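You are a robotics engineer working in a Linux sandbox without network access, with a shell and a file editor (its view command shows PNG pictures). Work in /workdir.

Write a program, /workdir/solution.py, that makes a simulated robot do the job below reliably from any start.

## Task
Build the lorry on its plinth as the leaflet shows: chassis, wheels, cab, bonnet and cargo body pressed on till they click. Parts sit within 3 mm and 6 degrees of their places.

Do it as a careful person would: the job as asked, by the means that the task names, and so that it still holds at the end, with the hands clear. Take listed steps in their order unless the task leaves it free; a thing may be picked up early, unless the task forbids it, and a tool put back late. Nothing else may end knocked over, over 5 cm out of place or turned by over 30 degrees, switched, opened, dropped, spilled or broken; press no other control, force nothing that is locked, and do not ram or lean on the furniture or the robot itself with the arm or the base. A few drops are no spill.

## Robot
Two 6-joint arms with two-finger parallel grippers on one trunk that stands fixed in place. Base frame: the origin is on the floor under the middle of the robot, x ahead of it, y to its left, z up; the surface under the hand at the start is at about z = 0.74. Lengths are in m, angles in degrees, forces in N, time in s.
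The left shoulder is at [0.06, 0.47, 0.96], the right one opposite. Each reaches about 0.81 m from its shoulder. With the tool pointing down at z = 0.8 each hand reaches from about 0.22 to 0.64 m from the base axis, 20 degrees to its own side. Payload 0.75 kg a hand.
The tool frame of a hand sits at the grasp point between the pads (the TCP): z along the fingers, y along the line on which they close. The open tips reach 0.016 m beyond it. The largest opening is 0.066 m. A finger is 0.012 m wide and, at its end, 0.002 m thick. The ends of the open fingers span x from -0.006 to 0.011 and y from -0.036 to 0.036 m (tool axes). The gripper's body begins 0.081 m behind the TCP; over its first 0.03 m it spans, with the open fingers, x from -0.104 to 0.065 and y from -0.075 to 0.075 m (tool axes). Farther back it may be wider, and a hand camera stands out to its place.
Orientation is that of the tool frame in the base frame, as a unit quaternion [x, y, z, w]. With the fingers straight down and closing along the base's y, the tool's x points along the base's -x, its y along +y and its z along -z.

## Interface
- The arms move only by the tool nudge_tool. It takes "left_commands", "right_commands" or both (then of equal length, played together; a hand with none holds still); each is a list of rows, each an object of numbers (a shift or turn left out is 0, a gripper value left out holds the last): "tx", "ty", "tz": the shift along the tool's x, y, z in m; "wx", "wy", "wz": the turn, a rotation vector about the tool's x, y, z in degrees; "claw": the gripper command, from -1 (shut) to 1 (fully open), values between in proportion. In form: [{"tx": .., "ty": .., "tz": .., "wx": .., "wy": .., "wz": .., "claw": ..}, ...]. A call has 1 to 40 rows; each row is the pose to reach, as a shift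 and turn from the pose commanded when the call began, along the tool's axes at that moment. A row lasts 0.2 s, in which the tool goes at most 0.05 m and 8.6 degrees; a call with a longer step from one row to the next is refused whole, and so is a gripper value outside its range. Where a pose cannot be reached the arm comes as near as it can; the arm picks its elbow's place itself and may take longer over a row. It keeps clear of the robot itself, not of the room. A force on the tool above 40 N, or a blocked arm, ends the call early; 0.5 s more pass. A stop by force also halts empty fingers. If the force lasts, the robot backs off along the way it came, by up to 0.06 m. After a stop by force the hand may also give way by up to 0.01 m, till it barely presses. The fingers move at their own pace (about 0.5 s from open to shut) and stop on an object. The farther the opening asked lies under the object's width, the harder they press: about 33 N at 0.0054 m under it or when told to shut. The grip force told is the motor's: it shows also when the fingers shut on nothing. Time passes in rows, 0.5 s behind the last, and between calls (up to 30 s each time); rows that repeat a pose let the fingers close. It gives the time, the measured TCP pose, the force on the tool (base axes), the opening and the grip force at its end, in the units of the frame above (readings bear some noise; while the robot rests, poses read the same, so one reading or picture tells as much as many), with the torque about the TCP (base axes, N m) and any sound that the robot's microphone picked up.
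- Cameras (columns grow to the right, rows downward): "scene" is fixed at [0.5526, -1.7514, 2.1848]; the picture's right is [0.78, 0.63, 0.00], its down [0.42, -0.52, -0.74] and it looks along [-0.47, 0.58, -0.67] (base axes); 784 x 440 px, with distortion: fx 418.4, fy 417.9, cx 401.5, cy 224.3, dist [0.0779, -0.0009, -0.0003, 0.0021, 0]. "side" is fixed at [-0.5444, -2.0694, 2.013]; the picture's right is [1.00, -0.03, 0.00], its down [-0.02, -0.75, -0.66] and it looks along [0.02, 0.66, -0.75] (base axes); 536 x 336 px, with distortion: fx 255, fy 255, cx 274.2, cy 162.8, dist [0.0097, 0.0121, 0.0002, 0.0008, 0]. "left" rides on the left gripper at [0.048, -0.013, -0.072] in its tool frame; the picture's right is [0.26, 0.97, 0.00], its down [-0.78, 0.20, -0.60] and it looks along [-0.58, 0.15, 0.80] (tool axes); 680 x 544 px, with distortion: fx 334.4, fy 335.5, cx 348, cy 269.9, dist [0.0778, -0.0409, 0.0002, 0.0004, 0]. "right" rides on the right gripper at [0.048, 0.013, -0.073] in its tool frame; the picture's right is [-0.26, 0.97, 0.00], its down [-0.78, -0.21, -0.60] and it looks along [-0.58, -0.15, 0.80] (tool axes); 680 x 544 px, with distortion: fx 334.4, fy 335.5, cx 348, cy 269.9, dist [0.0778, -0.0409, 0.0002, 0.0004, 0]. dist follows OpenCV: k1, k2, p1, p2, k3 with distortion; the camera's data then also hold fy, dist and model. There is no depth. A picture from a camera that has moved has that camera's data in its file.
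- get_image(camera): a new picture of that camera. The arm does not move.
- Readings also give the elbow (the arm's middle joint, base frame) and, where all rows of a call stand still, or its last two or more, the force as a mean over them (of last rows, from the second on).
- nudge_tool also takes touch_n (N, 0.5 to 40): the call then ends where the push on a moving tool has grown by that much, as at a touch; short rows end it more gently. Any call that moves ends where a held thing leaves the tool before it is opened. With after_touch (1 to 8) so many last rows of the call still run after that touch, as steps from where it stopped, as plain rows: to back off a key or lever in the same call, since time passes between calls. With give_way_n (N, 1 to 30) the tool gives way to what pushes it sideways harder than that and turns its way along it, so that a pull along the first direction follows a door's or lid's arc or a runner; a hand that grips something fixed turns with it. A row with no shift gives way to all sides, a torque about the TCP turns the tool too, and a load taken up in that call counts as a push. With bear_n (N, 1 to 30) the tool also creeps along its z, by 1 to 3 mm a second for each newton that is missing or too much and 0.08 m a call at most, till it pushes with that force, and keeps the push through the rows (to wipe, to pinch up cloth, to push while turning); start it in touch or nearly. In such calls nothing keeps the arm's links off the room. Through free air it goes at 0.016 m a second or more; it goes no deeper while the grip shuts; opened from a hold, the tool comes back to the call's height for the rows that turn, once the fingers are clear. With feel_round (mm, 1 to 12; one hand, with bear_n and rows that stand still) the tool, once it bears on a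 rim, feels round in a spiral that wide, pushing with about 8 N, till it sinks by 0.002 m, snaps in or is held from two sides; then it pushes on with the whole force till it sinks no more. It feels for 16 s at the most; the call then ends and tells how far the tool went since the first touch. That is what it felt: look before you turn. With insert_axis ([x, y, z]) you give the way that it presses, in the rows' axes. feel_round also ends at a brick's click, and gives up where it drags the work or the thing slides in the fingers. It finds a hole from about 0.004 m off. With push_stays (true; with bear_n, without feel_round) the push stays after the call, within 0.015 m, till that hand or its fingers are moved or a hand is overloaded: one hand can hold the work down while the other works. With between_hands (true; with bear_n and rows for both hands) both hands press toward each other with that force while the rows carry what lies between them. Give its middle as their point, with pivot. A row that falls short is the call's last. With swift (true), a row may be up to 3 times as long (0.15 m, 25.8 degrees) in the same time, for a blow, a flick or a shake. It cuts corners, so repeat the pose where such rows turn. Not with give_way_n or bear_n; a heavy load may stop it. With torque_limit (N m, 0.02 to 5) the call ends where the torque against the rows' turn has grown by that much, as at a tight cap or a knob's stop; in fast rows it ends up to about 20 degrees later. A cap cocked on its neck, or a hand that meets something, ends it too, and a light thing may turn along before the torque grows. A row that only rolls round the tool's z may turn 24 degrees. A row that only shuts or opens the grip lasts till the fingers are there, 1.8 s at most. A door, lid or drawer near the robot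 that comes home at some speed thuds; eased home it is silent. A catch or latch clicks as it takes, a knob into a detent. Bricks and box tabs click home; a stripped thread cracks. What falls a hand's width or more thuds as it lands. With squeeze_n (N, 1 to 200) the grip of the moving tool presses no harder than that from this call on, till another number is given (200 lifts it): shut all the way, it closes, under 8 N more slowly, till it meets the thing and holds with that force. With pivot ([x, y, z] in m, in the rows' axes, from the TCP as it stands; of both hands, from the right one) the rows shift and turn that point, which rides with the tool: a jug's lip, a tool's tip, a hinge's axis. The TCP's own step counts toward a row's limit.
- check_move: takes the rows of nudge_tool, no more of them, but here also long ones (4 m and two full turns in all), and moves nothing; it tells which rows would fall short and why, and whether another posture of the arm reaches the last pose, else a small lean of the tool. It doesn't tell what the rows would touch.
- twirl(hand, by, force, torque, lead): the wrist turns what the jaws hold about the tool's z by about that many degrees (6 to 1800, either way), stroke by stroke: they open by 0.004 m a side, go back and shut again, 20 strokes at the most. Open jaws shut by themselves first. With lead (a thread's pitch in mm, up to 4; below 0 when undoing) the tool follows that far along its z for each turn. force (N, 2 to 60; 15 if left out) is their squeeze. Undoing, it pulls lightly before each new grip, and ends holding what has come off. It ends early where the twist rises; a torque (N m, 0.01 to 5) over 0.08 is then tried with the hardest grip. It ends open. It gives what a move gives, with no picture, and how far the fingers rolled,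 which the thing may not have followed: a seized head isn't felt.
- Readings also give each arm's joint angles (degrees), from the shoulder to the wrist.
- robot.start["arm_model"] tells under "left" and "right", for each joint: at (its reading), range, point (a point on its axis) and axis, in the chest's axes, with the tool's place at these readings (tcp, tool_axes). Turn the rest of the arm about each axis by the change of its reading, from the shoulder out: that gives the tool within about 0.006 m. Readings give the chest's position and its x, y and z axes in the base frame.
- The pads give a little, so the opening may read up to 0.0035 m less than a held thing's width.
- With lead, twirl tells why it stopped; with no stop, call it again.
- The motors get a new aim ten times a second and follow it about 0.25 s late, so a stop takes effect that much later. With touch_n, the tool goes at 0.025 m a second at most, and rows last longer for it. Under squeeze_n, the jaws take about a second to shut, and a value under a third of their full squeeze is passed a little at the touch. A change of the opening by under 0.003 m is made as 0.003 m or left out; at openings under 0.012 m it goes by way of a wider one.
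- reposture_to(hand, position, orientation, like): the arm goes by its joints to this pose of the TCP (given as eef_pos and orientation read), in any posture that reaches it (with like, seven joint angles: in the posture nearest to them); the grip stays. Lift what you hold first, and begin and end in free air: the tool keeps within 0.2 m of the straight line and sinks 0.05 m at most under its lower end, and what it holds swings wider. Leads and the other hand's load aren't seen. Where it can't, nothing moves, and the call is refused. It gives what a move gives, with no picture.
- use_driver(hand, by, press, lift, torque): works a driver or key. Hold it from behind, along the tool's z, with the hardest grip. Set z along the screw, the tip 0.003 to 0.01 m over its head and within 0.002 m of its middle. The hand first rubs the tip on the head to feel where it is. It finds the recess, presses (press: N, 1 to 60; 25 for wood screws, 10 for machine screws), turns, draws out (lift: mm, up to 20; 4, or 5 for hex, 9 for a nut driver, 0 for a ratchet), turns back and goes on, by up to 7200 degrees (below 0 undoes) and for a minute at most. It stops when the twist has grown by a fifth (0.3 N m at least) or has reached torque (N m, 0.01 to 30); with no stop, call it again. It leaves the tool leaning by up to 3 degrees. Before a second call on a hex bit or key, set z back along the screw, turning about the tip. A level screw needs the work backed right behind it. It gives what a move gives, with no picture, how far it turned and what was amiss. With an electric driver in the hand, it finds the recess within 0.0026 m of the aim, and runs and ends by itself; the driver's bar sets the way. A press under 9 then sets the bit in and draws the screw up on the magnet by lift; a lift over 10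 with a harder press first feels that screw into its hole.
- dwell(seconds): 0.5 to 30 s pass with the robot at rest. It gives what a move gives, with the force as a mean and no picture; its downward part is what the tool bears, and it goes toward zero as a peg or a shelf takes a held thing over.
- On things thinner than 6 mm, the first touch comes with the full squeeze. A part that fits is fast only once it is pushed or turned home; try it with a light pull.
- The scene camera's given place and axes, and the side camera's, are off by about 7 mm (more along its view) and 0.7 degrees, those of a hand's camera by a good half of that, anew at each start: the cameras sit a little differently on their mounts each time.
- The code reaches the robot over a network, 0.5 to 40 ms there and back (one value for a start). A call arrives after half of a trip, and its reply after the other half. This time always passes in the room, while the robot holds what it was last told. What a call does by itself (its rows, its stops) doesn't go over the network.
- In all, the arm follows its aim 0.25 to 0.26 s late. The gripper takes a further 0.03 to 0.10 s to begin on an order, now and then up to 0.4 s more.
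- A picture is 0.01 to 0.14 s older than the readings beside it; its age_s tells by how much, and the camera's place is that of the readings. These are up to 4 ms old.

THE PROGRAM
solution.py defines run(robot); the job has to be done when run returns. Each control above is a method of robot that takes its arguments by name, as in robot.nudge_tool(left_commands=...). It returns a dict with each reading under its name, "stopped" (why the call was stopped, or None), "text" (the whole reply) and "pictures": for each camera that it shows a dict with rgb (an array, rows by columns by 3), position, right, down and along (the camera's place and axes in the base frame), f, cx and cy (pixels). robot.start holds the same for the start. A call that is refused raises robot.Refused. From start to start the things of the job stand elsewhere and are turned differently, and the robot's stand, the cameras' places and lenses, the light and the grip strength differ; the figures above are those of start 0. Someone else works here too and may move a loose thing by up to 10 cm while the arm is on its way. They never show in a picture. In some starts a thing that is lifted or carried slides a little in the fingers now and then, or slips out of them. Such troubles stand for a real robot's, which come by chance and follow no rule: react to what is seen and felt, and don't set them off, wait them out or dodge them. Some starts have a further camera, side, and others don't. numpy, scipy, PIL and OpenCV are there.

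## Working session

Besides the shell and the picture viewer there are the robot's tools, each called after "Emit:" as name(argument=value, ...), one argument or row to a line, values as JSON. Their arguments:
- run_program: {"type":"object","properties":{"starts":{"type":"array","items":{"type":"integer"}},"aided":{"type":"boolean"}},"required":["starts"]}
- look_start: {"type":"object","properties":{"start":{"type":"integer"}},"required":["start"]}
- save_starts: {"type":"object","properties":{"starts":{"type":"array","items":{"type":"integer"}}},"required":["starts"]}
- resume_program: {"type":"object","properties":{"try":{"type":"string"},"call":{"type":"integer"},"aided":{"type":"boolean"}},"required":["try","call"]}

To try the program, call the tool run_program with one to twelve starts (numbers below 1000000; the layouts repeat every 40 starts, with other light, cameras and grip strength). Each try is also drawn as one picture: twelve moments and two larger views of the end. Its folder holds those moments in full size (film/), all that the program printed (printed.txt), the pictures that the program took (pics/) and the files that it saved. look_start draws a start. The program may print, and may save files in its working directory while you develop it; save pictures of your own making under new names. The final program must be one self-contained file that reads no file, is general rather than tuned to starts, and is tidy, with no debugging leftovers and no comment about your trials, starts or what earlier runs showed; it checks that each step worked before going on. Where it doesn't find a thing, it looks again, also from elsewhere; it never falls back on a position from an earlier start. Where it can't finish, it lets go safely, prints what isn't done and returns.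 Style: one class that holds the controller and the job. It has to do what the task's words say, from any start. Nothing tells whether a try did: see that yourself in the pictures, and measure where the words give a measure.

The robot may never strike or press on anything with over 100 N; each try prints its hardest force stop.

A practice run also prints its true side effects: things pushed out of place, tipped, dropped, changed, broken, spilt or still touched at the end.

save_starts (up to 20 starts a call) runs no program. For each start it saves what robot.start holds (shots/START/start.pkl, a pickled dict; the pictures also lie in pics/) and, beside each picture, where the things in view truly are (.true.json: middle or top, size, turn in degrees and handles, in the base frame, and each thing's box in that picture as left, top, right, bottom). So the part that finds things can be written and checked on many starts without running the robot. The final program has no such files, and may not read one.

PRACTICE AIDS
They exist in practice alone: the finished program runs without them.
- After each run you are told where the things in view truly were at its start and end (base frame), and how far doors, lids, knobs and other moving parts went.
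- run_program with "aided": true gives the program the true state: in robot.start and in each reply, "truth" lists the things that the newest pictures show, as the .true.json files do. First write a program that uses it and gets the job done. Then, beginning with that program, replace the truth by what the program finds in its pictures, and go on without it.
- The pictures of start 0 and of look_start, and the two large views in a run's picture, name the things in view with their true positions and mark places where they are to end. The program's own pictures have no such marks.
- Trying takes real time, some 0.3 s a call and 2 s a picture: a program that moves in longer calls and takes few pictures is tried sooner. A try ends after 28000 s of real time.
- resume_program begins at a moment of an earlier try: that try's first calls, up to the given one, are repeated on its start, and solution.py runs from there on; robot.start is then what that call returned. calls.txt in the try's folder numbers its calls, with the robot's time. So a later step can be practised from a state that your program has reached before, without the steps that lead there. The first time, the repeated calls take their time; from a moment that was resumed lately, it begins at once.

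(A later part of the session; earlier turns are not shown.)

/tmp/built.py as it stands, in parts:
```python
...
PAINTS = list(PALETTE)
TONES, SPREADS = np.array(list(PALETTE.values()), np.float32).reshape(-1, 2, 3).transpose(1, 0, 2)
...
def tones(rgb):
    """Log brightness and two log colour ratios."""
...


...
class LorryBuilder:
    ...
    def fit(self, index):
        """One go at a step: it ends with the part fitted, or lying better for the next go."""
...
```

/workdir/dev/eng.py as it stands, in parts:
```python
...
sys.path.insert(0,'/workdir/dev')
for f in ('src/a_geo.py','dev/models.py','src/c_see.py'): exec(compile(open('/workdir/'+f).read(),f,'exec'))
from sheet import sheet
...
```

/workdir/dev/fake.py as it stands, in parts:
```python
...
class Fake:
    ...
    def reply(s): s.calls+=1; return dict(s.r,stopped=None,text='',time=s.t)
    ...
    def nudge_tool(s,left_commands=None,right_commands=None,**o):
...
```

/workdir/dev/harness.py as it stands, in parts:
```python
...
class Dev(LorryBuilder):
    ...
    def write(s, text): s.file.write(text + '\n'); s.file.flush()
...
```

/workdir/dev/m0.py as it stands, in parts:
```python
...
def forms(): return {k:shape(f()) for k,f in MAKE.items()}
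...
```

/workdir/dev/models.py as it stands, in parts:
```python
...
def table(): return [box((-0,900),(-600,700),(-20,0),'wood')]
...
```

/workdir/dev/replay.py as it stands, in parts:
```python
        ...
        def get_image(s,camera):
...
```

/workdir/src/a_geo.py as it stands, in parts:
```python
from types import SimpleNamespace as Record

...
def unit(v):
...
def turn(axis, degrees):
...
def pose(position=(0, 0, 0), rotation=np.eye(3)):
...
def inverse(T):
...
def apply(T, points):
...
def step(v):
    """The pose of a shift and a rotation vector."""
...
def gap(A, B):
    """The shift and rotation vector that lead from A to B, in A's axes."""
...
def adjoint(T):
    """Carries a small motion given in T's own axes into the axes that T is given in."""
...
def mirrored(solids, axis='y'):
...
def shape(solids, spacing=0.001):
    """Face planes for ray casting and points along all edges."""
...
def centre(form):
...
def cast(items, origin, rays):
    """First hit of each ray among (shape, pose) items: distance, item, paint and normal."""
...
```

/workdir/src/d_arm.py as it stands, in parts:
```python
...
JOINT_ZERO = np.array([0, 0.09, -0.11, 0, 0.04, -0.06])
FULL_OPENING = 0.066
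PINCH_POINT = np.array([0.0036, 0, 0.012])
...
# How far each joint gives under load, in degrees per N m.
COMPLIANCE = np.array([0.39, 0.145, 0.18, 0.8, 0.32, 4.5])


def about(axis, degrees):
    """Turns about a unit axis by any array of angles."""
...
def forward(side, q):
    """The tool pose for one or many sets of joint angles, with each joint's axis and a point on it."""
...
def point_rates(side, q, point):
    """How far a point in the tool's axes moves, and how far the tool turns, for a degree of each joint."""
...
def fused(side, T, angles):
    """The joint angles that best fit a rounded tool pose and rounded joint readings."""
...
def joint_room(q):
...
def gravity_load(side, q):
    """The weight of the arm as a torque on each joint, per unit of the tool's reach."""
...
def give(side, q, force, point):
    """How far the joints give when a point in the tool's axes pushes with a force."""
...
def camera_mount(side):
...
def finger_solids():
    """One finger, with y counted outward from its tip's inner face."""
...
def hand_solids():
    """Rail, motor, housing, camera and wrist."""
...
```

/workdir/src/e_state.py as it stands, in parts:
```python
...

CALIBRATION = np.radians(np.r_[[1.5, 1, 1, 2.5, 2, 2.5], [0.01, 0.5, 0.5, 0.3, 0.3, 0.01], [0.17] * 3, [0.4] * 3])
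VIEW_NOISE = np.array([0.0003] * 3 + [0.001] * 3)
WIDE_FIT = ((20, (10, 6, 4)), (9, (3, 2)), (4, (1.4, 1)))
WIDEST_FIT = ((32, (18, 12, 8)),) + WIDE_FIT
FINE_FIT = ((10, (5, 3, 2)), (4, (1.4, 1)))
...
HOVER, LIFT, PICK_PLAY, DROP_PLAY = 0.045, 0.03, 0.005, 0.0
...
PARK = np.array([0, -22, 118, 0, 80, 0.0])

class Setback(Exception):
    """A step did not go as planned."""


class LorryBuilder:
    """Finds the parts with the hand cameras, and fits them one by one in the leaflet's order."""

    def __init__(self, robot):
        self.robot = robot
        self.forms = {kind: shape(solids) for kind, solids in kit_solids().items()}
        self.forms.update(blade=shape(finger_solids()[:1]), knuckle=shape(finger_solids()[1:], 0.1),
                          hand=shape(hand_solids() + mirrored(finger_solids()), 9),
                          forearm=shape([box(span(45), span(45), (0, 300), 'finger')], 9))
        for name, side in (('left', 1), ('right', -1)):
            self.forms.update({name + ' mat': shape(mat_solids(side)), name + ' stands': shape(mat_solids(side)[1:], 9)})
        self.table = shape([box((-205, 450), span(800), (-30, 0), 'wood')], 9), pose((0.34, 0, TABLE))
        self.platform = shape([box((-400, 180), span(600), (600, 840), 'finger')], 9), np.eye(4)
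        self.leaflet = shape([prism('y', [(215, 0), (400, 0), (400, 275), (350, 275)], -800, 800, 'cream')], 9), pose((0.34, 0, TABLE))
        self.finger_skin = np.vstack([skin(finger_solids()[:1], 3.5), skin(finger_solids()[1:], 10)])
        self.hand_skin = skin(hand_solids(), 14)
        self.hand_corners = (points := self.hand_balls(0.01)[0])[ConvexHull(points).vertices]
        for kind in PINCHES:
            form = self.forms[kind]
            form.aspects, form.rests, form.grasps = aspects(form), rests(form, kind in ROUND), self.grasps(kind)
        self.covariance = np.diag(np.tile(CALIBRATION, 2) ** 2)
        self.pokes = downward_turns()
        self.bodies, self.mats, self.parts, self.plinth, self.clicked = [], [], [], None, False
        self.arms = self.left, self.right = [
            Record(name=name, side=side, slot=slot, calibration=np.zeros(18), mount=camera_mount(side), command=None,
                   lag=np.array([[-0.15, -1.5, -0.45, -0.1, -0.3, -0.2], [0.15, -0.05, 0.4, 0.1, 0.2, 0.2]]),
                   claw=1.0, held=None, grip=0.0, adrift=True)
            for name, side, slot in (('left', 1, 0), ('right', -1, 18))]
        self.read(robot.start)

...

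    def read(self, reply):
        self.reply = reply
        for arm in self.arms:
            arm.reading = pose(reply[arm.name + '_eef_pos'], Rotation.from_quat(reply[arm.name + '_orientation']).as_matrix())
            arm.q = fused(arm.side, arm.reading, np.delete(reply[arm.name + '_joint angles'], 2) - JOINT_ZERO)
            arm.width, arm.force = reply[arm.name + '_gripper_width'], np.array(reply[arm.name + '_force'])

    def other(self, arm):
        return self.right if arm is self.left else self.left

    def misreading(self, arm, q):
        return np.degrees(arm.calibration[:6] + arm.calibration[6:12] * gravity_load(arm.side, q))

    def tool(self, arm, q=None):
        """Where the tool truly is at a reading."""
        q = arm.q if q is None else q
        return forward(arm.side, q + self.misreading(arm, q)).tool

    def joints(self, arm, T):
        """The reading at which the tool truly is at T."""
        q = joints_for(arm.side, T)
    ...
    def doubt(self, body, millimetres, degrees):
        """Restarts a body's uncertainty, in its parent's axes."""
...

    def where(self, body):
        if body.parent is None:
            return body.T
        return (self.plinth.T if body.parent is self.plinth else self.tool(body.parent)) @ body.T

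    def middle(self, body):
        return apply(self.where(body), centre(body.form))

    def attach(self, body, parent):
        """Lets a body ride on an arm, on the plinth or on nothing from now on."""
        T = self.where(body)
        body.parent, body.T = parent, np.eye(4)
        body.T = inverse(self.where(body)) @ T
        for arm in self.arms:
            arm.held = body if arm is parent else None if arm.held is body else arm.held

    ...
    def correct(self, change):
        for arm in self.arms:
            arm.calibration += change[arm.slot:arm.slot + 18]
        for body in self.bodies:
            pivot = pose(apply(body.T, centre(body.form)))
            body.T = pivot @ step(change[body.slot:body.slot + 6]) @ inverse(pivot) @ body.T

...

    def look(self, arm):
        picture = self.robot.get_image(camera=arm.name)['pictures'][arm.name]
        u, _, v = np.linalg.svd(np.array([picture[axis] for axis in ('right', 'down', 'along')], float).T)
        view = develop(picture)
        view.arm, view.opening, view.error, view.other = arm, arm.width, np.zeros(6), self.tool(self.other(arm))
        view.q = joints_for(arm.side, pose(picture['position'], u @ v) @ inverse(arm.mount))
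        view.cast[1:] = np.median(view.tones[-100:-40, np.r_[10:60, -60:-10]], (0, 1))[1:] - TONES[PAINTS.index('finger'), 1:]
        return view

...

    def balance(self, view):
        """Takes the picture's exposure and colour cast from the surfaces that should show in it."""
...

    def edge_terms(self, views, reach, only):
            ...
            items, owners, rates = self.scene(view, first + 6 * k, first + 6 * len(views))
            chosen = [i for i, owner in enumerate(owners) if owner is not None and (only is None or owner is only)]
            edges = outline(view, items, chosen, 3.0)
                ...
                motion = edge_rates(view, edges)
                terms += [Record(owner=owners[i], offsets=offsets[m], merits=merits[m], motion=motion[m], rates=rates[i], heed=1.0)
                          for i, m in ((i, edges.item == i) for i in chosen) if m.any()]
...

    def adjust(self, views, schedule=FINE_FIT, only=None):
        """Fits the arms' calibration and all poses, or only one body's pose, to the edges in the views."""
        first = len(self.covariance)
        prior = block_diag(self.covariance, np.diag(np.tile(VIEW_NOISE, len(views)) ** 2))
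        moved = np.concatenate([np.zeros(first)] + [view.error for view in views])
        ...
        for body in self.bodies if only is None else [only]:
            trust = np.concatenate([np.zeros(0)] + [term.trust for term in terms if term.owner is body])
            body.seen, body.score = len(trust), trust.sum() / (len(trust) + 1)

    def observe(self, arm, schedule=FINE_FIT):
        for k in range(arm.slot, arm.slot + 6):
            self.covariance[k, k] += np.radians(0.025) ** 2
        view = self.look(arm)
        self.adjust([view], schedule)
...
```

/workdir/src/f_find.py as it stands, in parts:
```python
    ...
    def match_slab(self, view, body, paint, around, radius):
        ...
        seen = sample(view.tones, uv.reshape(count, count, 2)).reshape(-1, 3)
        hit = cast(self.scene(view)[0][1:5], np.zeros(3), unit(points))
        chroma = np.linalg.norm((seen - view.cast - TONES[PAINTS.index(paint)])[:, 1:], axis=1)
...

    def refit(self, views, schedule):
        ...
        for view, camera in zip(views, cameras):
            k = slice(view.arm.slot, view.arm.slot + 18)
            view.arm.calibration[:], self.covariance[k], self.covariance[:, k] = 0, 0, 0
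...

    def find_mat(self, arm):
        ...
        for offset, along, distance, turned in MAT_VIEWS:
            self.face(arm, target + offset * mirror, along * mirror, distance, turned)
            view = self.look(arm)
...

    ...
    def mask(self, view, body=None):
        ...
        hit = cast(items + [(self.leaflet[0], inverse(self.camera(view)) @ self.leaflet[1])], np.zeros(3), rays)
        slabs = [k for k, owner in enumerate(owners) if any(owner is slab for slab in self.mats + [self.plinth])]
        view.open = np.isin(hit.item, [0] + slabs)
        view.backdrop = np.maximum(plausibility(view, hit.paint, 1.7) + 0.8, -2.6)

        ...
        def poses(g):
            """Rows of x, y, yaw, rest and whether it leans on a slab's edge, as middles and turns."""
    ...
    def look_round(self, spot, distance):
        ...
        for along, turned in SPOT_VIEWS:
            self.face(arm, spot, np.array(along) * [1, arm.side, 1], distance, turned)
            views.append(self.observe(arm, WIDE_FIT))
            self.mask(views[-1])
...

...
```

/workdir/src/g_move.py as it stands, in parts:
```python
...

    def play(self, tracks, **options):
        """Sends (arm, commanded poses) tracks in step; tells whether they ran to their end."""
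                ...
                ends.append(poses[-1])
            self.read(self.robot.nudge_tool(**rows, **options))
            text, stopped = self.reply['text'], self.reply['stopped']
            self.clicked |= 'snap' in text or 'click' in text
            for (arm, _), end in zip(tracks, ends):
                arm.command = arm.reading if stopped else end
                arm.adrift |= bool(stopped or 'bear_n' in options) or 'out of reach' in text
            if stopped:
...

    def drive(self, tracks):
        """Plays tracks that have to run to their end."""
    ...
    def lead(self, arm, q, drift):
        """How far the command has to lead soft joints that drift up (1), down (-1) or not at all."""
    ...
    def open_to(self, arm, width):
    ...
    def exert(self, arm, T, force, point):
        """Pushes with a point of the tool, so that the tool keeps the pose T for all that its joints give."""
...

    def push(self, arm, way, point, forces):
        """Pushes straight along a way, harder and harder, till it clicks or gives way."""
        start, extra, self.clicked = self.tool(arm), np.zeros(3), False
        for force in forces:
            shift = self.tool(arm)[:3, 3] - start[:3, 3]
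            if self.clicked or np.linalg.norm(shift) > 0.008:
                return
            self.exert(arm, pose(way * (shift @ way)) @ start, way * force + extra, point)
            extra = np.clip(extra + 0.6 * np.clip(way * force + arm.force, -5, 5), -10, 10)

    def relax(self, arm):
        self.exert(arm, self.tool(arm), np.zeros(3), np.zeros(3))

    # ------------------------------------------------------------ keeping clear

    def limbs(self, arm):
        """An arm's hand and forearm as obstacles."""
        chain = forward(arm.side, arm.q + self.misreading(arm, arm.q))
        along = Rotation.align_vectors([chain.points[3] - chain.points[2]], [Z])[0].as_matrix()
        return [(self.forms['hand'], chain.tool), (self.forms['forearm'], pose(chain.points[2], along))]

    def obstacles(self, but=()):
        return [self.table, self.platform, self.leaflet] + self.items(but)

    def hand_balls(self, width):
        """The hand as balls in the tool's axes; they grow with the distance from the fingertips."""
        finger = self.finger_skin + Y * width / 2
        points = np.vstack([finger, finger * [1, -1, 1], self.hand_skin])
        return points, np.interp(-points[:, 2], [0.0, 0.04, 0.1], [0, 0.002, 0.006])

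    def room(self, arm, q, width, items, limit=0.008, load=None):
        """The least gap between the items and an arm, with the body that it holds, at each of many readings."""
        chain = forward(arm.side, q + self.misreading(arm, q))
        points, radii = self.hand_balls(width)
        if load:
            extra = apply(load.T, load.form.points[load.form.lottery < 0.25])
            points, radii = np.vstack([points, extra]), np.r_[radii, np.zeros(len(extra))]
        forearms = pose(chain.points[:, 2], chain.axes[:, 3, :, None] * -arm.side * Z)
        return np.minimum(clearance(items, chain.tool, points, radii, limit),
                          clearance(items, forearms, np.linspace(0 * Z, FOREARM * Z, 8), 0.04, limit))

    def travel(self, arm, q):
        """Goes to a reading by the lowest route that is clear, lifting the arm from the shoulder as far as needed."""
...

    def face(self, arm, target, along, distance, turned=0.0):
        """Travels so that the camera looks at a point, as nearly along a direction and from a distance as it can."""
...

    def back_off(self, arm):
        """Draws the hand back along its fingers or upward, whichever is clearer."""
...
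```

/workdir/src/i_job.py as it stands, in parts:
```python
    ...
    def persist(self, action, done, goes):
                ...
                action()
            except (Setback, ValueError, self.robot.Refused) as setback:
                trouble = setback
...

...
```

```bash
cd /workdir && cp -r src /tmp/src_013 && python3 - <<'E'
import re
def sub(path, old, new, count=1):
    s=open(path).read()
    assert s.count(old)>=1, (path, old[:60])
    open(path,'w').write(s.replace(old,new) if count==0 else s.replace(old,new,count))
def between(path, a, b, new):
    s=open(path).read(); i=s.index(a); j=s.index(b,i) if b else len(s)
    open(path,'w').write(s[:i]+new+s[j:])
p='src/e_state.py'
sub(p,'''CALIBRATION = np.radians(np.r_[[1.5, 1, 1, 2.5, 2, 2.5], [0.01, 0.5, 0.5, 0.3, 0.3, 0.01], [0.17] * 3, [0.4] * 3])
VIEW_NOISE = np.array([0.0003] * 3 + [0.001] * 3)
''','''# How far an arm may be off: its joints' zeros, their sag, its camera's seat, and its joints in the present posture.
CALIBRATION = np.radians([1.5, 1, 1, 2.5, 2, 2.5] + [0.01, 0.5, 0.5, 0.3, 0.3, 0.01] + [0.17] * 3 + [0.4] * 3 + [0.12] * 6)
VIEW_NOISE = np.array([0.0003] * 3 + [0.001] * 3)
# How a part slips in the fingers, a slab slides and a part tumbles: millimetres and degrees.
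SLIP, SLIDE, TUMBLE = np.array([[[4, 0.4, 4], [2, 16, 2]], [[10, 10, 0.1], [0.02, 0.02, 3]], [[3, 3, 3], [8, 8, 8]]])
GOOD_FIT = 0.45
''')
between(p,'class Setback','class LorryBuilder','')
sub(p,"hand=shape(hand_solids() + mirrored(finger_solids()), 9),","hand=shape(hand_solids(), 9),")
sub(p,"self.bodies, self.mats, self.parts, self.plinth, self.clicked = [], [], [], None, False",
      "self.bodies, self.mats, self.parts, self.plinth = [], [], [], None\n        self.clicks, self.random = 0, np.random.default_rng(0)")
sub(p,"calibration=np.zeros(18), mount=camera_mount(side), command=None,","calibration=np.zeros(24), mount=camera_mount(side), command=None,")
sub(p,"claw=1.0, held=None, grip=0.0, adrift=True)","q=PARK, parent=None, claw=1.0, held=None, grip=0.0, adrift=True)")
sub(p,"('right', -1, 18)","('right', -1, 24)")
between(p,"    def read(self, reply):","    def other(",'''    def read(self, reply):
        self.reply = reply
        for sound in re.findall(r'heard:.*', reply['text']):
            self.clicks += sound.count('snap') + sound.count('click') - sound.count('pop')
        for arm in self.arms:
            turned = Rotation.from_quat(reply[arm.name + '_orientation']).as_matrix()
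            arm.reading = pose(reply[arm.name + '_eef_pos'], turned)
            q = fused(arm.side, arm.reading, np.delete(reply[arm.name + '_joint angles'], 2) - JOINT_ZERO)
            self.fade(arm, np.linalg.norm(q - arm.q))
            arm.q, arm.width, arm.force = q, reply[arm.name + '_gripper_width'], np.array(reply[arm.name + '_force'])

    def fade(self, arm, degrees):
        """Forgets an arm's error in its last posture as it moves away from that."""
        k, kept = arm.slot + np.arange(18, 24), np.exp(-degrees / 60)
        arm.calibration[18:] *= kept
        self.covariance[k] *= kept
        self.covariance[:, k] *= kept
        self.covariance[k, k] += (1 - kept ** 2) * CALIBRATION[18:] ** 2

''')
sub(p,"return np.degrees(arm.calibration[:6] + arm.calibration[6:12] * gravity_load(arm.side, q))",
      "zero, sag, _, present = np.degrees(arm.calibration).reshape(4, 6)\n        return zero + sag * gravity_load(arm.side, q) + present")
between(p,"    def where(self, body):","    def middle(",'''    def where(self, thing):
        """The pose of a body, or of an arm's tool."""
        if not hasattr(thing, 'form'):
            return self.tool(thing)
        return thing.T if thing.parent is None else self.where(thing.parent) @ thing.T

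    def rides(self, thing, carrier):
        return thing is not None and (thing is carrier or self.rides(thing.parent, carrier))

''')
sub(p,"Lets a body ride on an arm, on the plinth or on nothing from now on.","Lets a body ride on an arm, on another body or on nothing from now on.")
sub(p,"change[arm.slot:arm.slot + 18]","change[arm.slot:arm.slot + 24]")
between(p,"    def look(self, arm):","    def balance(",'''    def look(self, arms):
        """A view from each of the arms, once they are at rest."""
        self.read(self.robot.dwell(seconds=0.5))
        views = list(map(develop, [self.robot.get_image(camera=arm.name)['pictures'][arm.name] for arm in arms]))
        for arm, view in zip(arms, views):
            view.arm, view.q, view.opening, view.other = arm, arm.q, arm.width, self.limbs(self.other(arm))
            view.error, view.noise, view.camera = np.zeros(6), VIEW_NOISE, None
            fingers = np.median(view.tones[-100:-40, np.r_[10:60, -60:-10]], (0, 1))
            view.cast[1:] = (fingers - TONES[PAINTS.index('finger')])[1:]
        return views

    def camera(self, view):
        if view.camera is not None:
            return view.camera
        return self.tool(view.arm, view.q) @ step(view.error) @ view.arm.mount @ step(view.arm.calibration[12:18])

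    def fingers(self, T, opening):
        return [(self.forms[name], T @ pose(Y * flip * opening / 2, np.diag([1, flip, 1])))
                for flip in (1, -1) for name in ('blade', 'knuckle')]

    def scene(self, view, column=0, size=0):
        """All that a view shows, in the camera's axes, and (with size) how it moves there as the state changes."""
        arm, to_camera = view.arm, inverse(self.camera(view))
        tool = inverse(arm.mount @ step(arm.calibration[12:18]))
        items = self.fingers(tool, view.opening) + [(form, to_camera @ T) for form, T in view.other + [self.table]]
        owners = [arm, None, arm] + [None] * (len(items) - 3)
        for body in self.bodies:
            if body.found and not body.hidden:
                items.append((body.form, tool @ body.T if body.parent is arm else to_camera @ self.where(body)))
                owners.append(body)
        if not size:
            return items, owners
        on_hand = np.zeros((6, size))
        on_hand[:, arm.slot + 12:arm.slot + 18] = -np.eye(6)
        in_room = on_hand - adjoint(to_camera) @ self.arm_rates(arm, view.q, size)
        in_room[:, column:column + 6] = -adjoint(tool)
        rates = []
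        for owner, (_, T) in zip(owners, items):
            rates.append(on_hand if self.rides(owner, arm) else in_room)
            while owner is not None and owner is not arm:
                own = np.zeros((6, size))
                if hasattr(owner, 'form'):
                    T = T @ inverse(owner.T)
                    own[:, owner.slot:owner.slot + 6] = adjoint(T @ pose(apply(owner.T, centre(owner.form))))
                else:
                    own = adjoint(to_camera) @ self.arm_rates(owner, owner.q, size)
                rates[-1], owner = rates[-1] + own, owner.parent
        return items, owners, rates

    def arm_rates(self, arm, q, size):
        chain, rates = forward(arm.side, q + self.misreading(arm, q)), np.zeros((6, size))
        twists = np.c_[np.cross(chain.points, chain.axes), chain.axes].T
        rates[:, arm.slot:arm.slot + 24] = np.c_[twists, twists * gravity_load(arm.side, q), np.zeros((6, 6)), twists]
        return rates

''')
sub(p,"if owner is not None and (only is None or owner is only)]","if owner is not None and (only is None or self.rides(owner, only))]")
sub(p,"np.diag(np.tile(VIEW_NOISE, len(views)) ** 2))","*[np.diag(view.noise ** 2) for view in views])")
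sub(p,"for term in terms if term.owner is body])","for term in terms if self.rides(term.owner, body)])")
sub(p,", rates=rates[i], heed=1.0)",", rates=rates[i])")
between(p,"    def observe(",None,'''    def search(self, body, views):
        """Fits a body from other poses near its own, and keeps one that is clearly better."""
        held = any(body is arm.held for arm in self.arms)
        spread = SLIP if held else SLIDE if body is self.plinth else TUMBLE
        pivot, start = pose(PINCH_POINT if held else apply(body.T, centre(body.form))), body.T
        best = 1.15 * body.score ** 2 * body.seen, start
        self.doubt(body, *spread)
        for shift, angles in self.random.normal(size=(10, 2, 3)) * spread:
            body.T = pivot @ step(np.r_[shift / 1000, np.radians(angles)]) @ inverse(pivot) @ start
            self.adjust(views, WIDE_FIT, only=body)
            best = max(best, (body.score ** 2 * body.seen, body.T), key=lambda fit: fit[0])
            if body.score > GOOD_FIT + 0.05 and best[1] is body.T:
                break
        body.T = best[1]
        self.doubt(body, *spread / 3)

    def observe(self, arms, schedule=FINE_FIT, suspects=()):
        """Fits all to a view from each of the arms; suspects that fit badly are tried in other poses."""
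        views = self.look(arms)
        for view in views:
            view.noise = VIEW_NOISE / 5
            self.fade(view.arm, 1)
        self.adjust(views, schedule)
        for body in suspects:
            if body.score < GOOD_FIT and body.seen > 40:
                self.search(body, views)
                self.adjust(views)
        for view in views:
            view.camera = self.camera(view)
        return views
''')
sub('src/a_geo.py',"from types import","import re\nfrom types import")
p='src/f_find.py'
sub(p,"self.scene(view)[0][1:5]","self.scene(view)[0][:4]")
sub(p,"view.arm.slot + 18)","view.arm.slot + 24)")
sub(p,"view = self.look(arm)","view, = self.look([arm])")
sub(p,'''        slabs = [k for k, owner in enumerate(owners) if any(owner is slab for slab in self.mats + [self.plinth])]
        view.open = np.isin(hit.item, [0] + slabs)''','''        slabs = [self.table[0]] + [slab.form for slab in self.mats + [self.plinth]]
        view.open = np.isin(hit.item, [k for k, (form, _) in enumerate(items) if any(form is slab for slab in slabs)])''')
sub(p,"views.append(self.observe(arm, WIDE_FIT))","views += self.observe([arm], WIDE_FIT)")
sub(p,"self.face(arm, target + offset * mirror, along * mirror, distance, turned)","self.face(arm, target + offset * mirror, sights_along(along * mirror, distance), turned)")
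sub(p,"self.face(arm, spot, np.array(along) * [1, arm.side, 1], distance, turned)","self.face(arm, spot, sights_along(np.array(along) * [1, arm.side, 1], distance), turned)")
open('src/d_arm.py','a').write('''

def sights_along(along, distance):
    """Ways to look at a point, each a direction, a distance and a cost, that come near the one that is wanted."""
    along = unit(along)
    leaning = [turn(axis, lean) @ along for axis in (X, Y, X + Y, X - Y) for lean in (-30, -15, 15, 30)]
    return [(direction, distance * scale, (1 - direction @ along) * 2500 + abs(scale - 1) * 300)
            for direction in leaning + [along] for scale in (1, 0.8, 1.25, 1.6)]
''')
sub('src/d_arm.py','''COMPLIANCE = np.array([0.39, 0.145, 0.18, 0.8, 0.32, 4.5])
''','''COMPLIANCE = np.array([0.39, 0.145, 0.18, 0.8, 0.32, 4.5])
# For creeping: how far each joint's aim can lead it before it slips, and how readily it is used.
STICTION, NIMBLENESS = np.array([0.2, 1.1, 0.25, 0.22, 0.35, 0.25]), np.array([0.5, 1, 0.3, 1, 1, 1])
''')
p='src/g_move.py'
sub(p,'''            self.clicked |= 'snap' in text or 'click' in text
''','')
sub(p,"arm.adrift |= bool(stopped or 'bear_n' in options) or 'out of reach' in text","arm.adrift |= bool(stopped) or 'out of reach' in text")
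sub(p,"def play(self, tracks, **options):","def play(self, tracks):")
sub(p,"nudge_tool(**rows, **options)","nudge_tool(**rows)")
between(p,"    def push(","    # ------------------------------------------------------------ keeping clear",'''    def push(self, arm, way, point, forces):
        """Pushes straight along a way, harder and harder, till it clicks or gives way; tells whether it clicked."""
        start, extra, clicks = self.tool(arm), np.zeros(3), self.clicks
        for force in forces:
            shift = self.tool(arm)[:3, 3] - start[:3, 3]
            if self.clicks > clicks or np.linalg.norm(shift) > 0.008:
                break
            self.exert(arm, pose(way * (shift @ way)) @ start, way * force + extra, point)
            extra = np.clip(extra + 0.6 * np.clip(way * force + arm.force, -5, 5), -10, 10)
        return self.clicks > clicks

    def lean(self, arm, degrees):
        """Sets the joints' aims so far from where they would rest."""
        q = arm.q[None]
        self.drive([(arm, forward(arm.side, q + self.lead(arm, q, 0) + degrees).tool)])

    def relax(self, arm, force=np.zeros(3)):
        self.lean(arm, give(arm.side, arm.q, force, PINCH_POINT))

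    def creep(self, arm, T, point, way, radius):
        """Edges a point of the tool along a way to where it is at T, barely pressing; circles where it catches."""
        across, offset = np.linalg.svd(way[None])[2][1:], np.zeros(3)
        extra, keenness, last, mark, stuck, loads = np.zeros(6), 1.0, arm.q, np.inf, 0, []
        while True:
            tool = self.tool(arm)
            error = apply(T, point) - apply(tool, point)
            left, stuck = error @ way, stuck + 1
            if left < mark - 0.0006:
                offset = way * left - error if stuck > 12 and radius else offset
                mark, stuck = left, 0
            loads.append(-arm.force @ way)
            load = loads[-1] - np.clip(np.median(loads[:5]), -2, 2)
            self.trace(left, error - way * left, load, keenness, stuck)
            angle = np.sqrt(3.3 * max(stuck - 8, 0))
            circling = np.array([np.cos(angle), np.sin(angle)]) @ across * angle * 0.00014
            if left < -0.001 or left < 0.0012 and (load > 3 or stuck > 5) or stuck > 12 and angle * 0.00014 > radius:
                return self.relax(arm, way * 1.5 * (left < 0.0012))
            aside, ease = error - way * left + offset + circling * bool(radius), np.clip(1 - load / 4, -1.5, 1)
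            ahead = 0.0012 * np.clip(1.3 - np.linalg.norm(aside) / 0.0006, 0.1, 1) * max(ease, -0.3)
            twist = tool[:3, :3] @ gap(tool, T)[3:]
            twist = 0.3 * (twist - np.clip(twist, -0.005, 0.005))
            scale = np.repeat([1000, 110], 3)
            rates = point_rates(arm.side, arm.q, point) * scale[:, None] * NIMBLENESS
            solve = NIMBLENESS[:, None] * np.linalg.solve(rates.T @ rates + 0.6 * np.eye(6), rates.T) * scale
            change, sinking = solve @ np.r_[aside + way * ahead, twist], np.clip(solve[1, :3] @ way / 60, -1, 1)
            extra = np.where((np.abs(arm.q - last) > 0.07) | (extra * change < 0), 0, extra)
            extra = np.clip(extra + change * [0.4, 0.8, 0.4, 0.4, 0.4, 0.4], -STICTION * 0.4 - 0.3, STICTION * 0.4 + 0.3)
            keenness, last = np.clip(keenness + 0.25 * ease, -0.4, 1), arm.q
            urge = 0.45 * np.clip(change / 0.05, -1, 1)
            urge[1] = urge[1] * (1 - abs(sinking)) + 0.8 * keenness * sinking
            self.lean(arm, urge * STICTION + extra)

''')
between(p,"    def limbs(","    def obstacles(",'''    def limbs(self, arm, q=None):
        """An arm's fingers, hand and forearm as obstacles."""
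        q = arm.q if q is None else q
        chain = forward(arm.side, q + self.misreading(arm, q))
        along = Rotation.align_vectors([chain.points[3] - chain.points[2]], [Z])[0].as_matrix()
        return self.fingers(chain.tool, arm.width) + [
            (self.forms['hand'], chain.tool), (self.forms['forearm'], pose(chain.points[2], along))]

''')
between(p,"    def face(","    def back_off(",'''    def face(self, arm, target, sights, turned=0.0, avoid=()):
        """Travels so that the camera looks at a point, by the cheapest of the sights that the arm can take."""
        lens, tools, costs = arm.mount @ pose(rotation=turn(X, 16)), [], []
        for direction, distance, cost in sights:
            rolls = Rotation.align_vectors([direction], [Z])[0].as_matrix() @ about(Z, np.arange(0, 360, 15))
            tools += list(pose(target - direction * distance, rolls) @ inverse(lens))
            costs += [cost] * len(rolls)
        q = self.joints(arm, np.array(tools))
        costs = costs + 0.7 * np.abs(q[:, 3]) + 0.5 * np.abs(q[:, 5] - turned) + 1e4 * (joint_room(q) < 4)
        items = self.obstacles([arm.held]) + self.limbs(self.other(arm)) + list(avoid)
        for some in np.array_split(np.argsort(costs)[:(costs < 1e4).sum()], 20):
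            clear = some[self.room(arm, q[some], arm.width, items, 0.03, arm.held) > 0.029] if len(some) else some
            if len(clear):
                return self.travel(arm, q[clear[0]])
        raise RuntimeError('no place to look from')

    def watch(self, holder, carrier, T):
        """Brings the free hand to where it sees the held part and its carrier best as the holder goes to T."""
        arm, body, spot = self.other(holder), holder.held, (T @ holder.held.T)[:3, 3]
        marks = [apply(self.where(thing), thing.form.points) for thing in (body, carrier)]
        marks = [points[np.argsort(np.linalg.norm(points - spot, axis=1))[:900:12]] for points in marks]
        items, own = self.items() + self.limbs(holder), unit(spot - (T @ holder.mount)[:3, 3])
        directions = [turn(Z, heading) @ turn(Y, dip) @ X for heading in range(0, 360, 20) for dip in (22, 36, 50)]
        merits = []
        for direction in directions:
            eye = spot - direction * 0.2
            shown = [(cast(items, eye, unit(points - eye)).t > np.linalg.norm(points - eye, axis=1) - 0.001).mean()
                     for points in marks]
            merits.append(np.sqrt(np.prod(shown)) * (0.3 + np.linalg.norm(np.cross(direction, own))))
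        sights = [(direction, distance, 300 * (1 - merit / max(merits)) + 900 * distance)
                  for direction, merit in zip(directions, merits) for distance in (0.17, 0.21, 0.26, 0.32)]
        ahead = [limb for back in (0, HOVER) for limb in self.limbs(holder, self.joints(holder, T @ pose(-Z * back)))]
        self.open_to(arm, FULL_OPENING)
        self.face(arm, spot, sights, avoid=ahead)

''')
E
sed -i 's/Setback(/RuntimeError(/g; s/(Setback, /(RuntimeError, /' src/*.py; grep -n "Setback" src/*.py dev/harness.py; grep -n "heard" runs/013_start5/log.txt | cut -c1-200 | head -20
```

```text
dev/harness.py:29:        s.note('SETBACK %r' % e); s.write(''.join(traceback.format_tb(e.__traceback__)[-4:]) if not isinstance(e, Setback) else '    at ' + '>'.join(f.name for f in traceback.extract_tb(e.__traceback__)))
73:  #62 nudge_ l n3 [3.6 0.  5.3] F[ 5.3 -3.6 21.3] w39.2 g33 heard: snap
118:  #103 nudge_ l n3 [4.1 3.6 1.9] F[ 3.2 18.2 -2.2] w51.8 g32 heard: snap
170:  #151 nudge_ l n3 [ 1.7 11.5 17.6] F[ 3.5 14.8  0.5] w52.2 g33 heard: snap
223:  #200 nudge_ r n3 [-7.6 -2.1 10.6] F[ -1.9 -20.9   1.7] w51.8 g33 heard: snap
280:  #253 nudge_ r n3 [-11.6   6.3  -5.2] F[  1.2 -22.5  -6.9] w52.2 g33 heard: snap
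383:  #344 nudge_ l n3 [ 1.1 -2.   4.9] F[ 2.7 -4.3 17.8] w59.2 g32 heard: snap
448:  #396 nudge_ l n3 [2.6 3.5 4.8] F[ 4.5 -5.1 20.9] w45.5 g32 heard: snap
```

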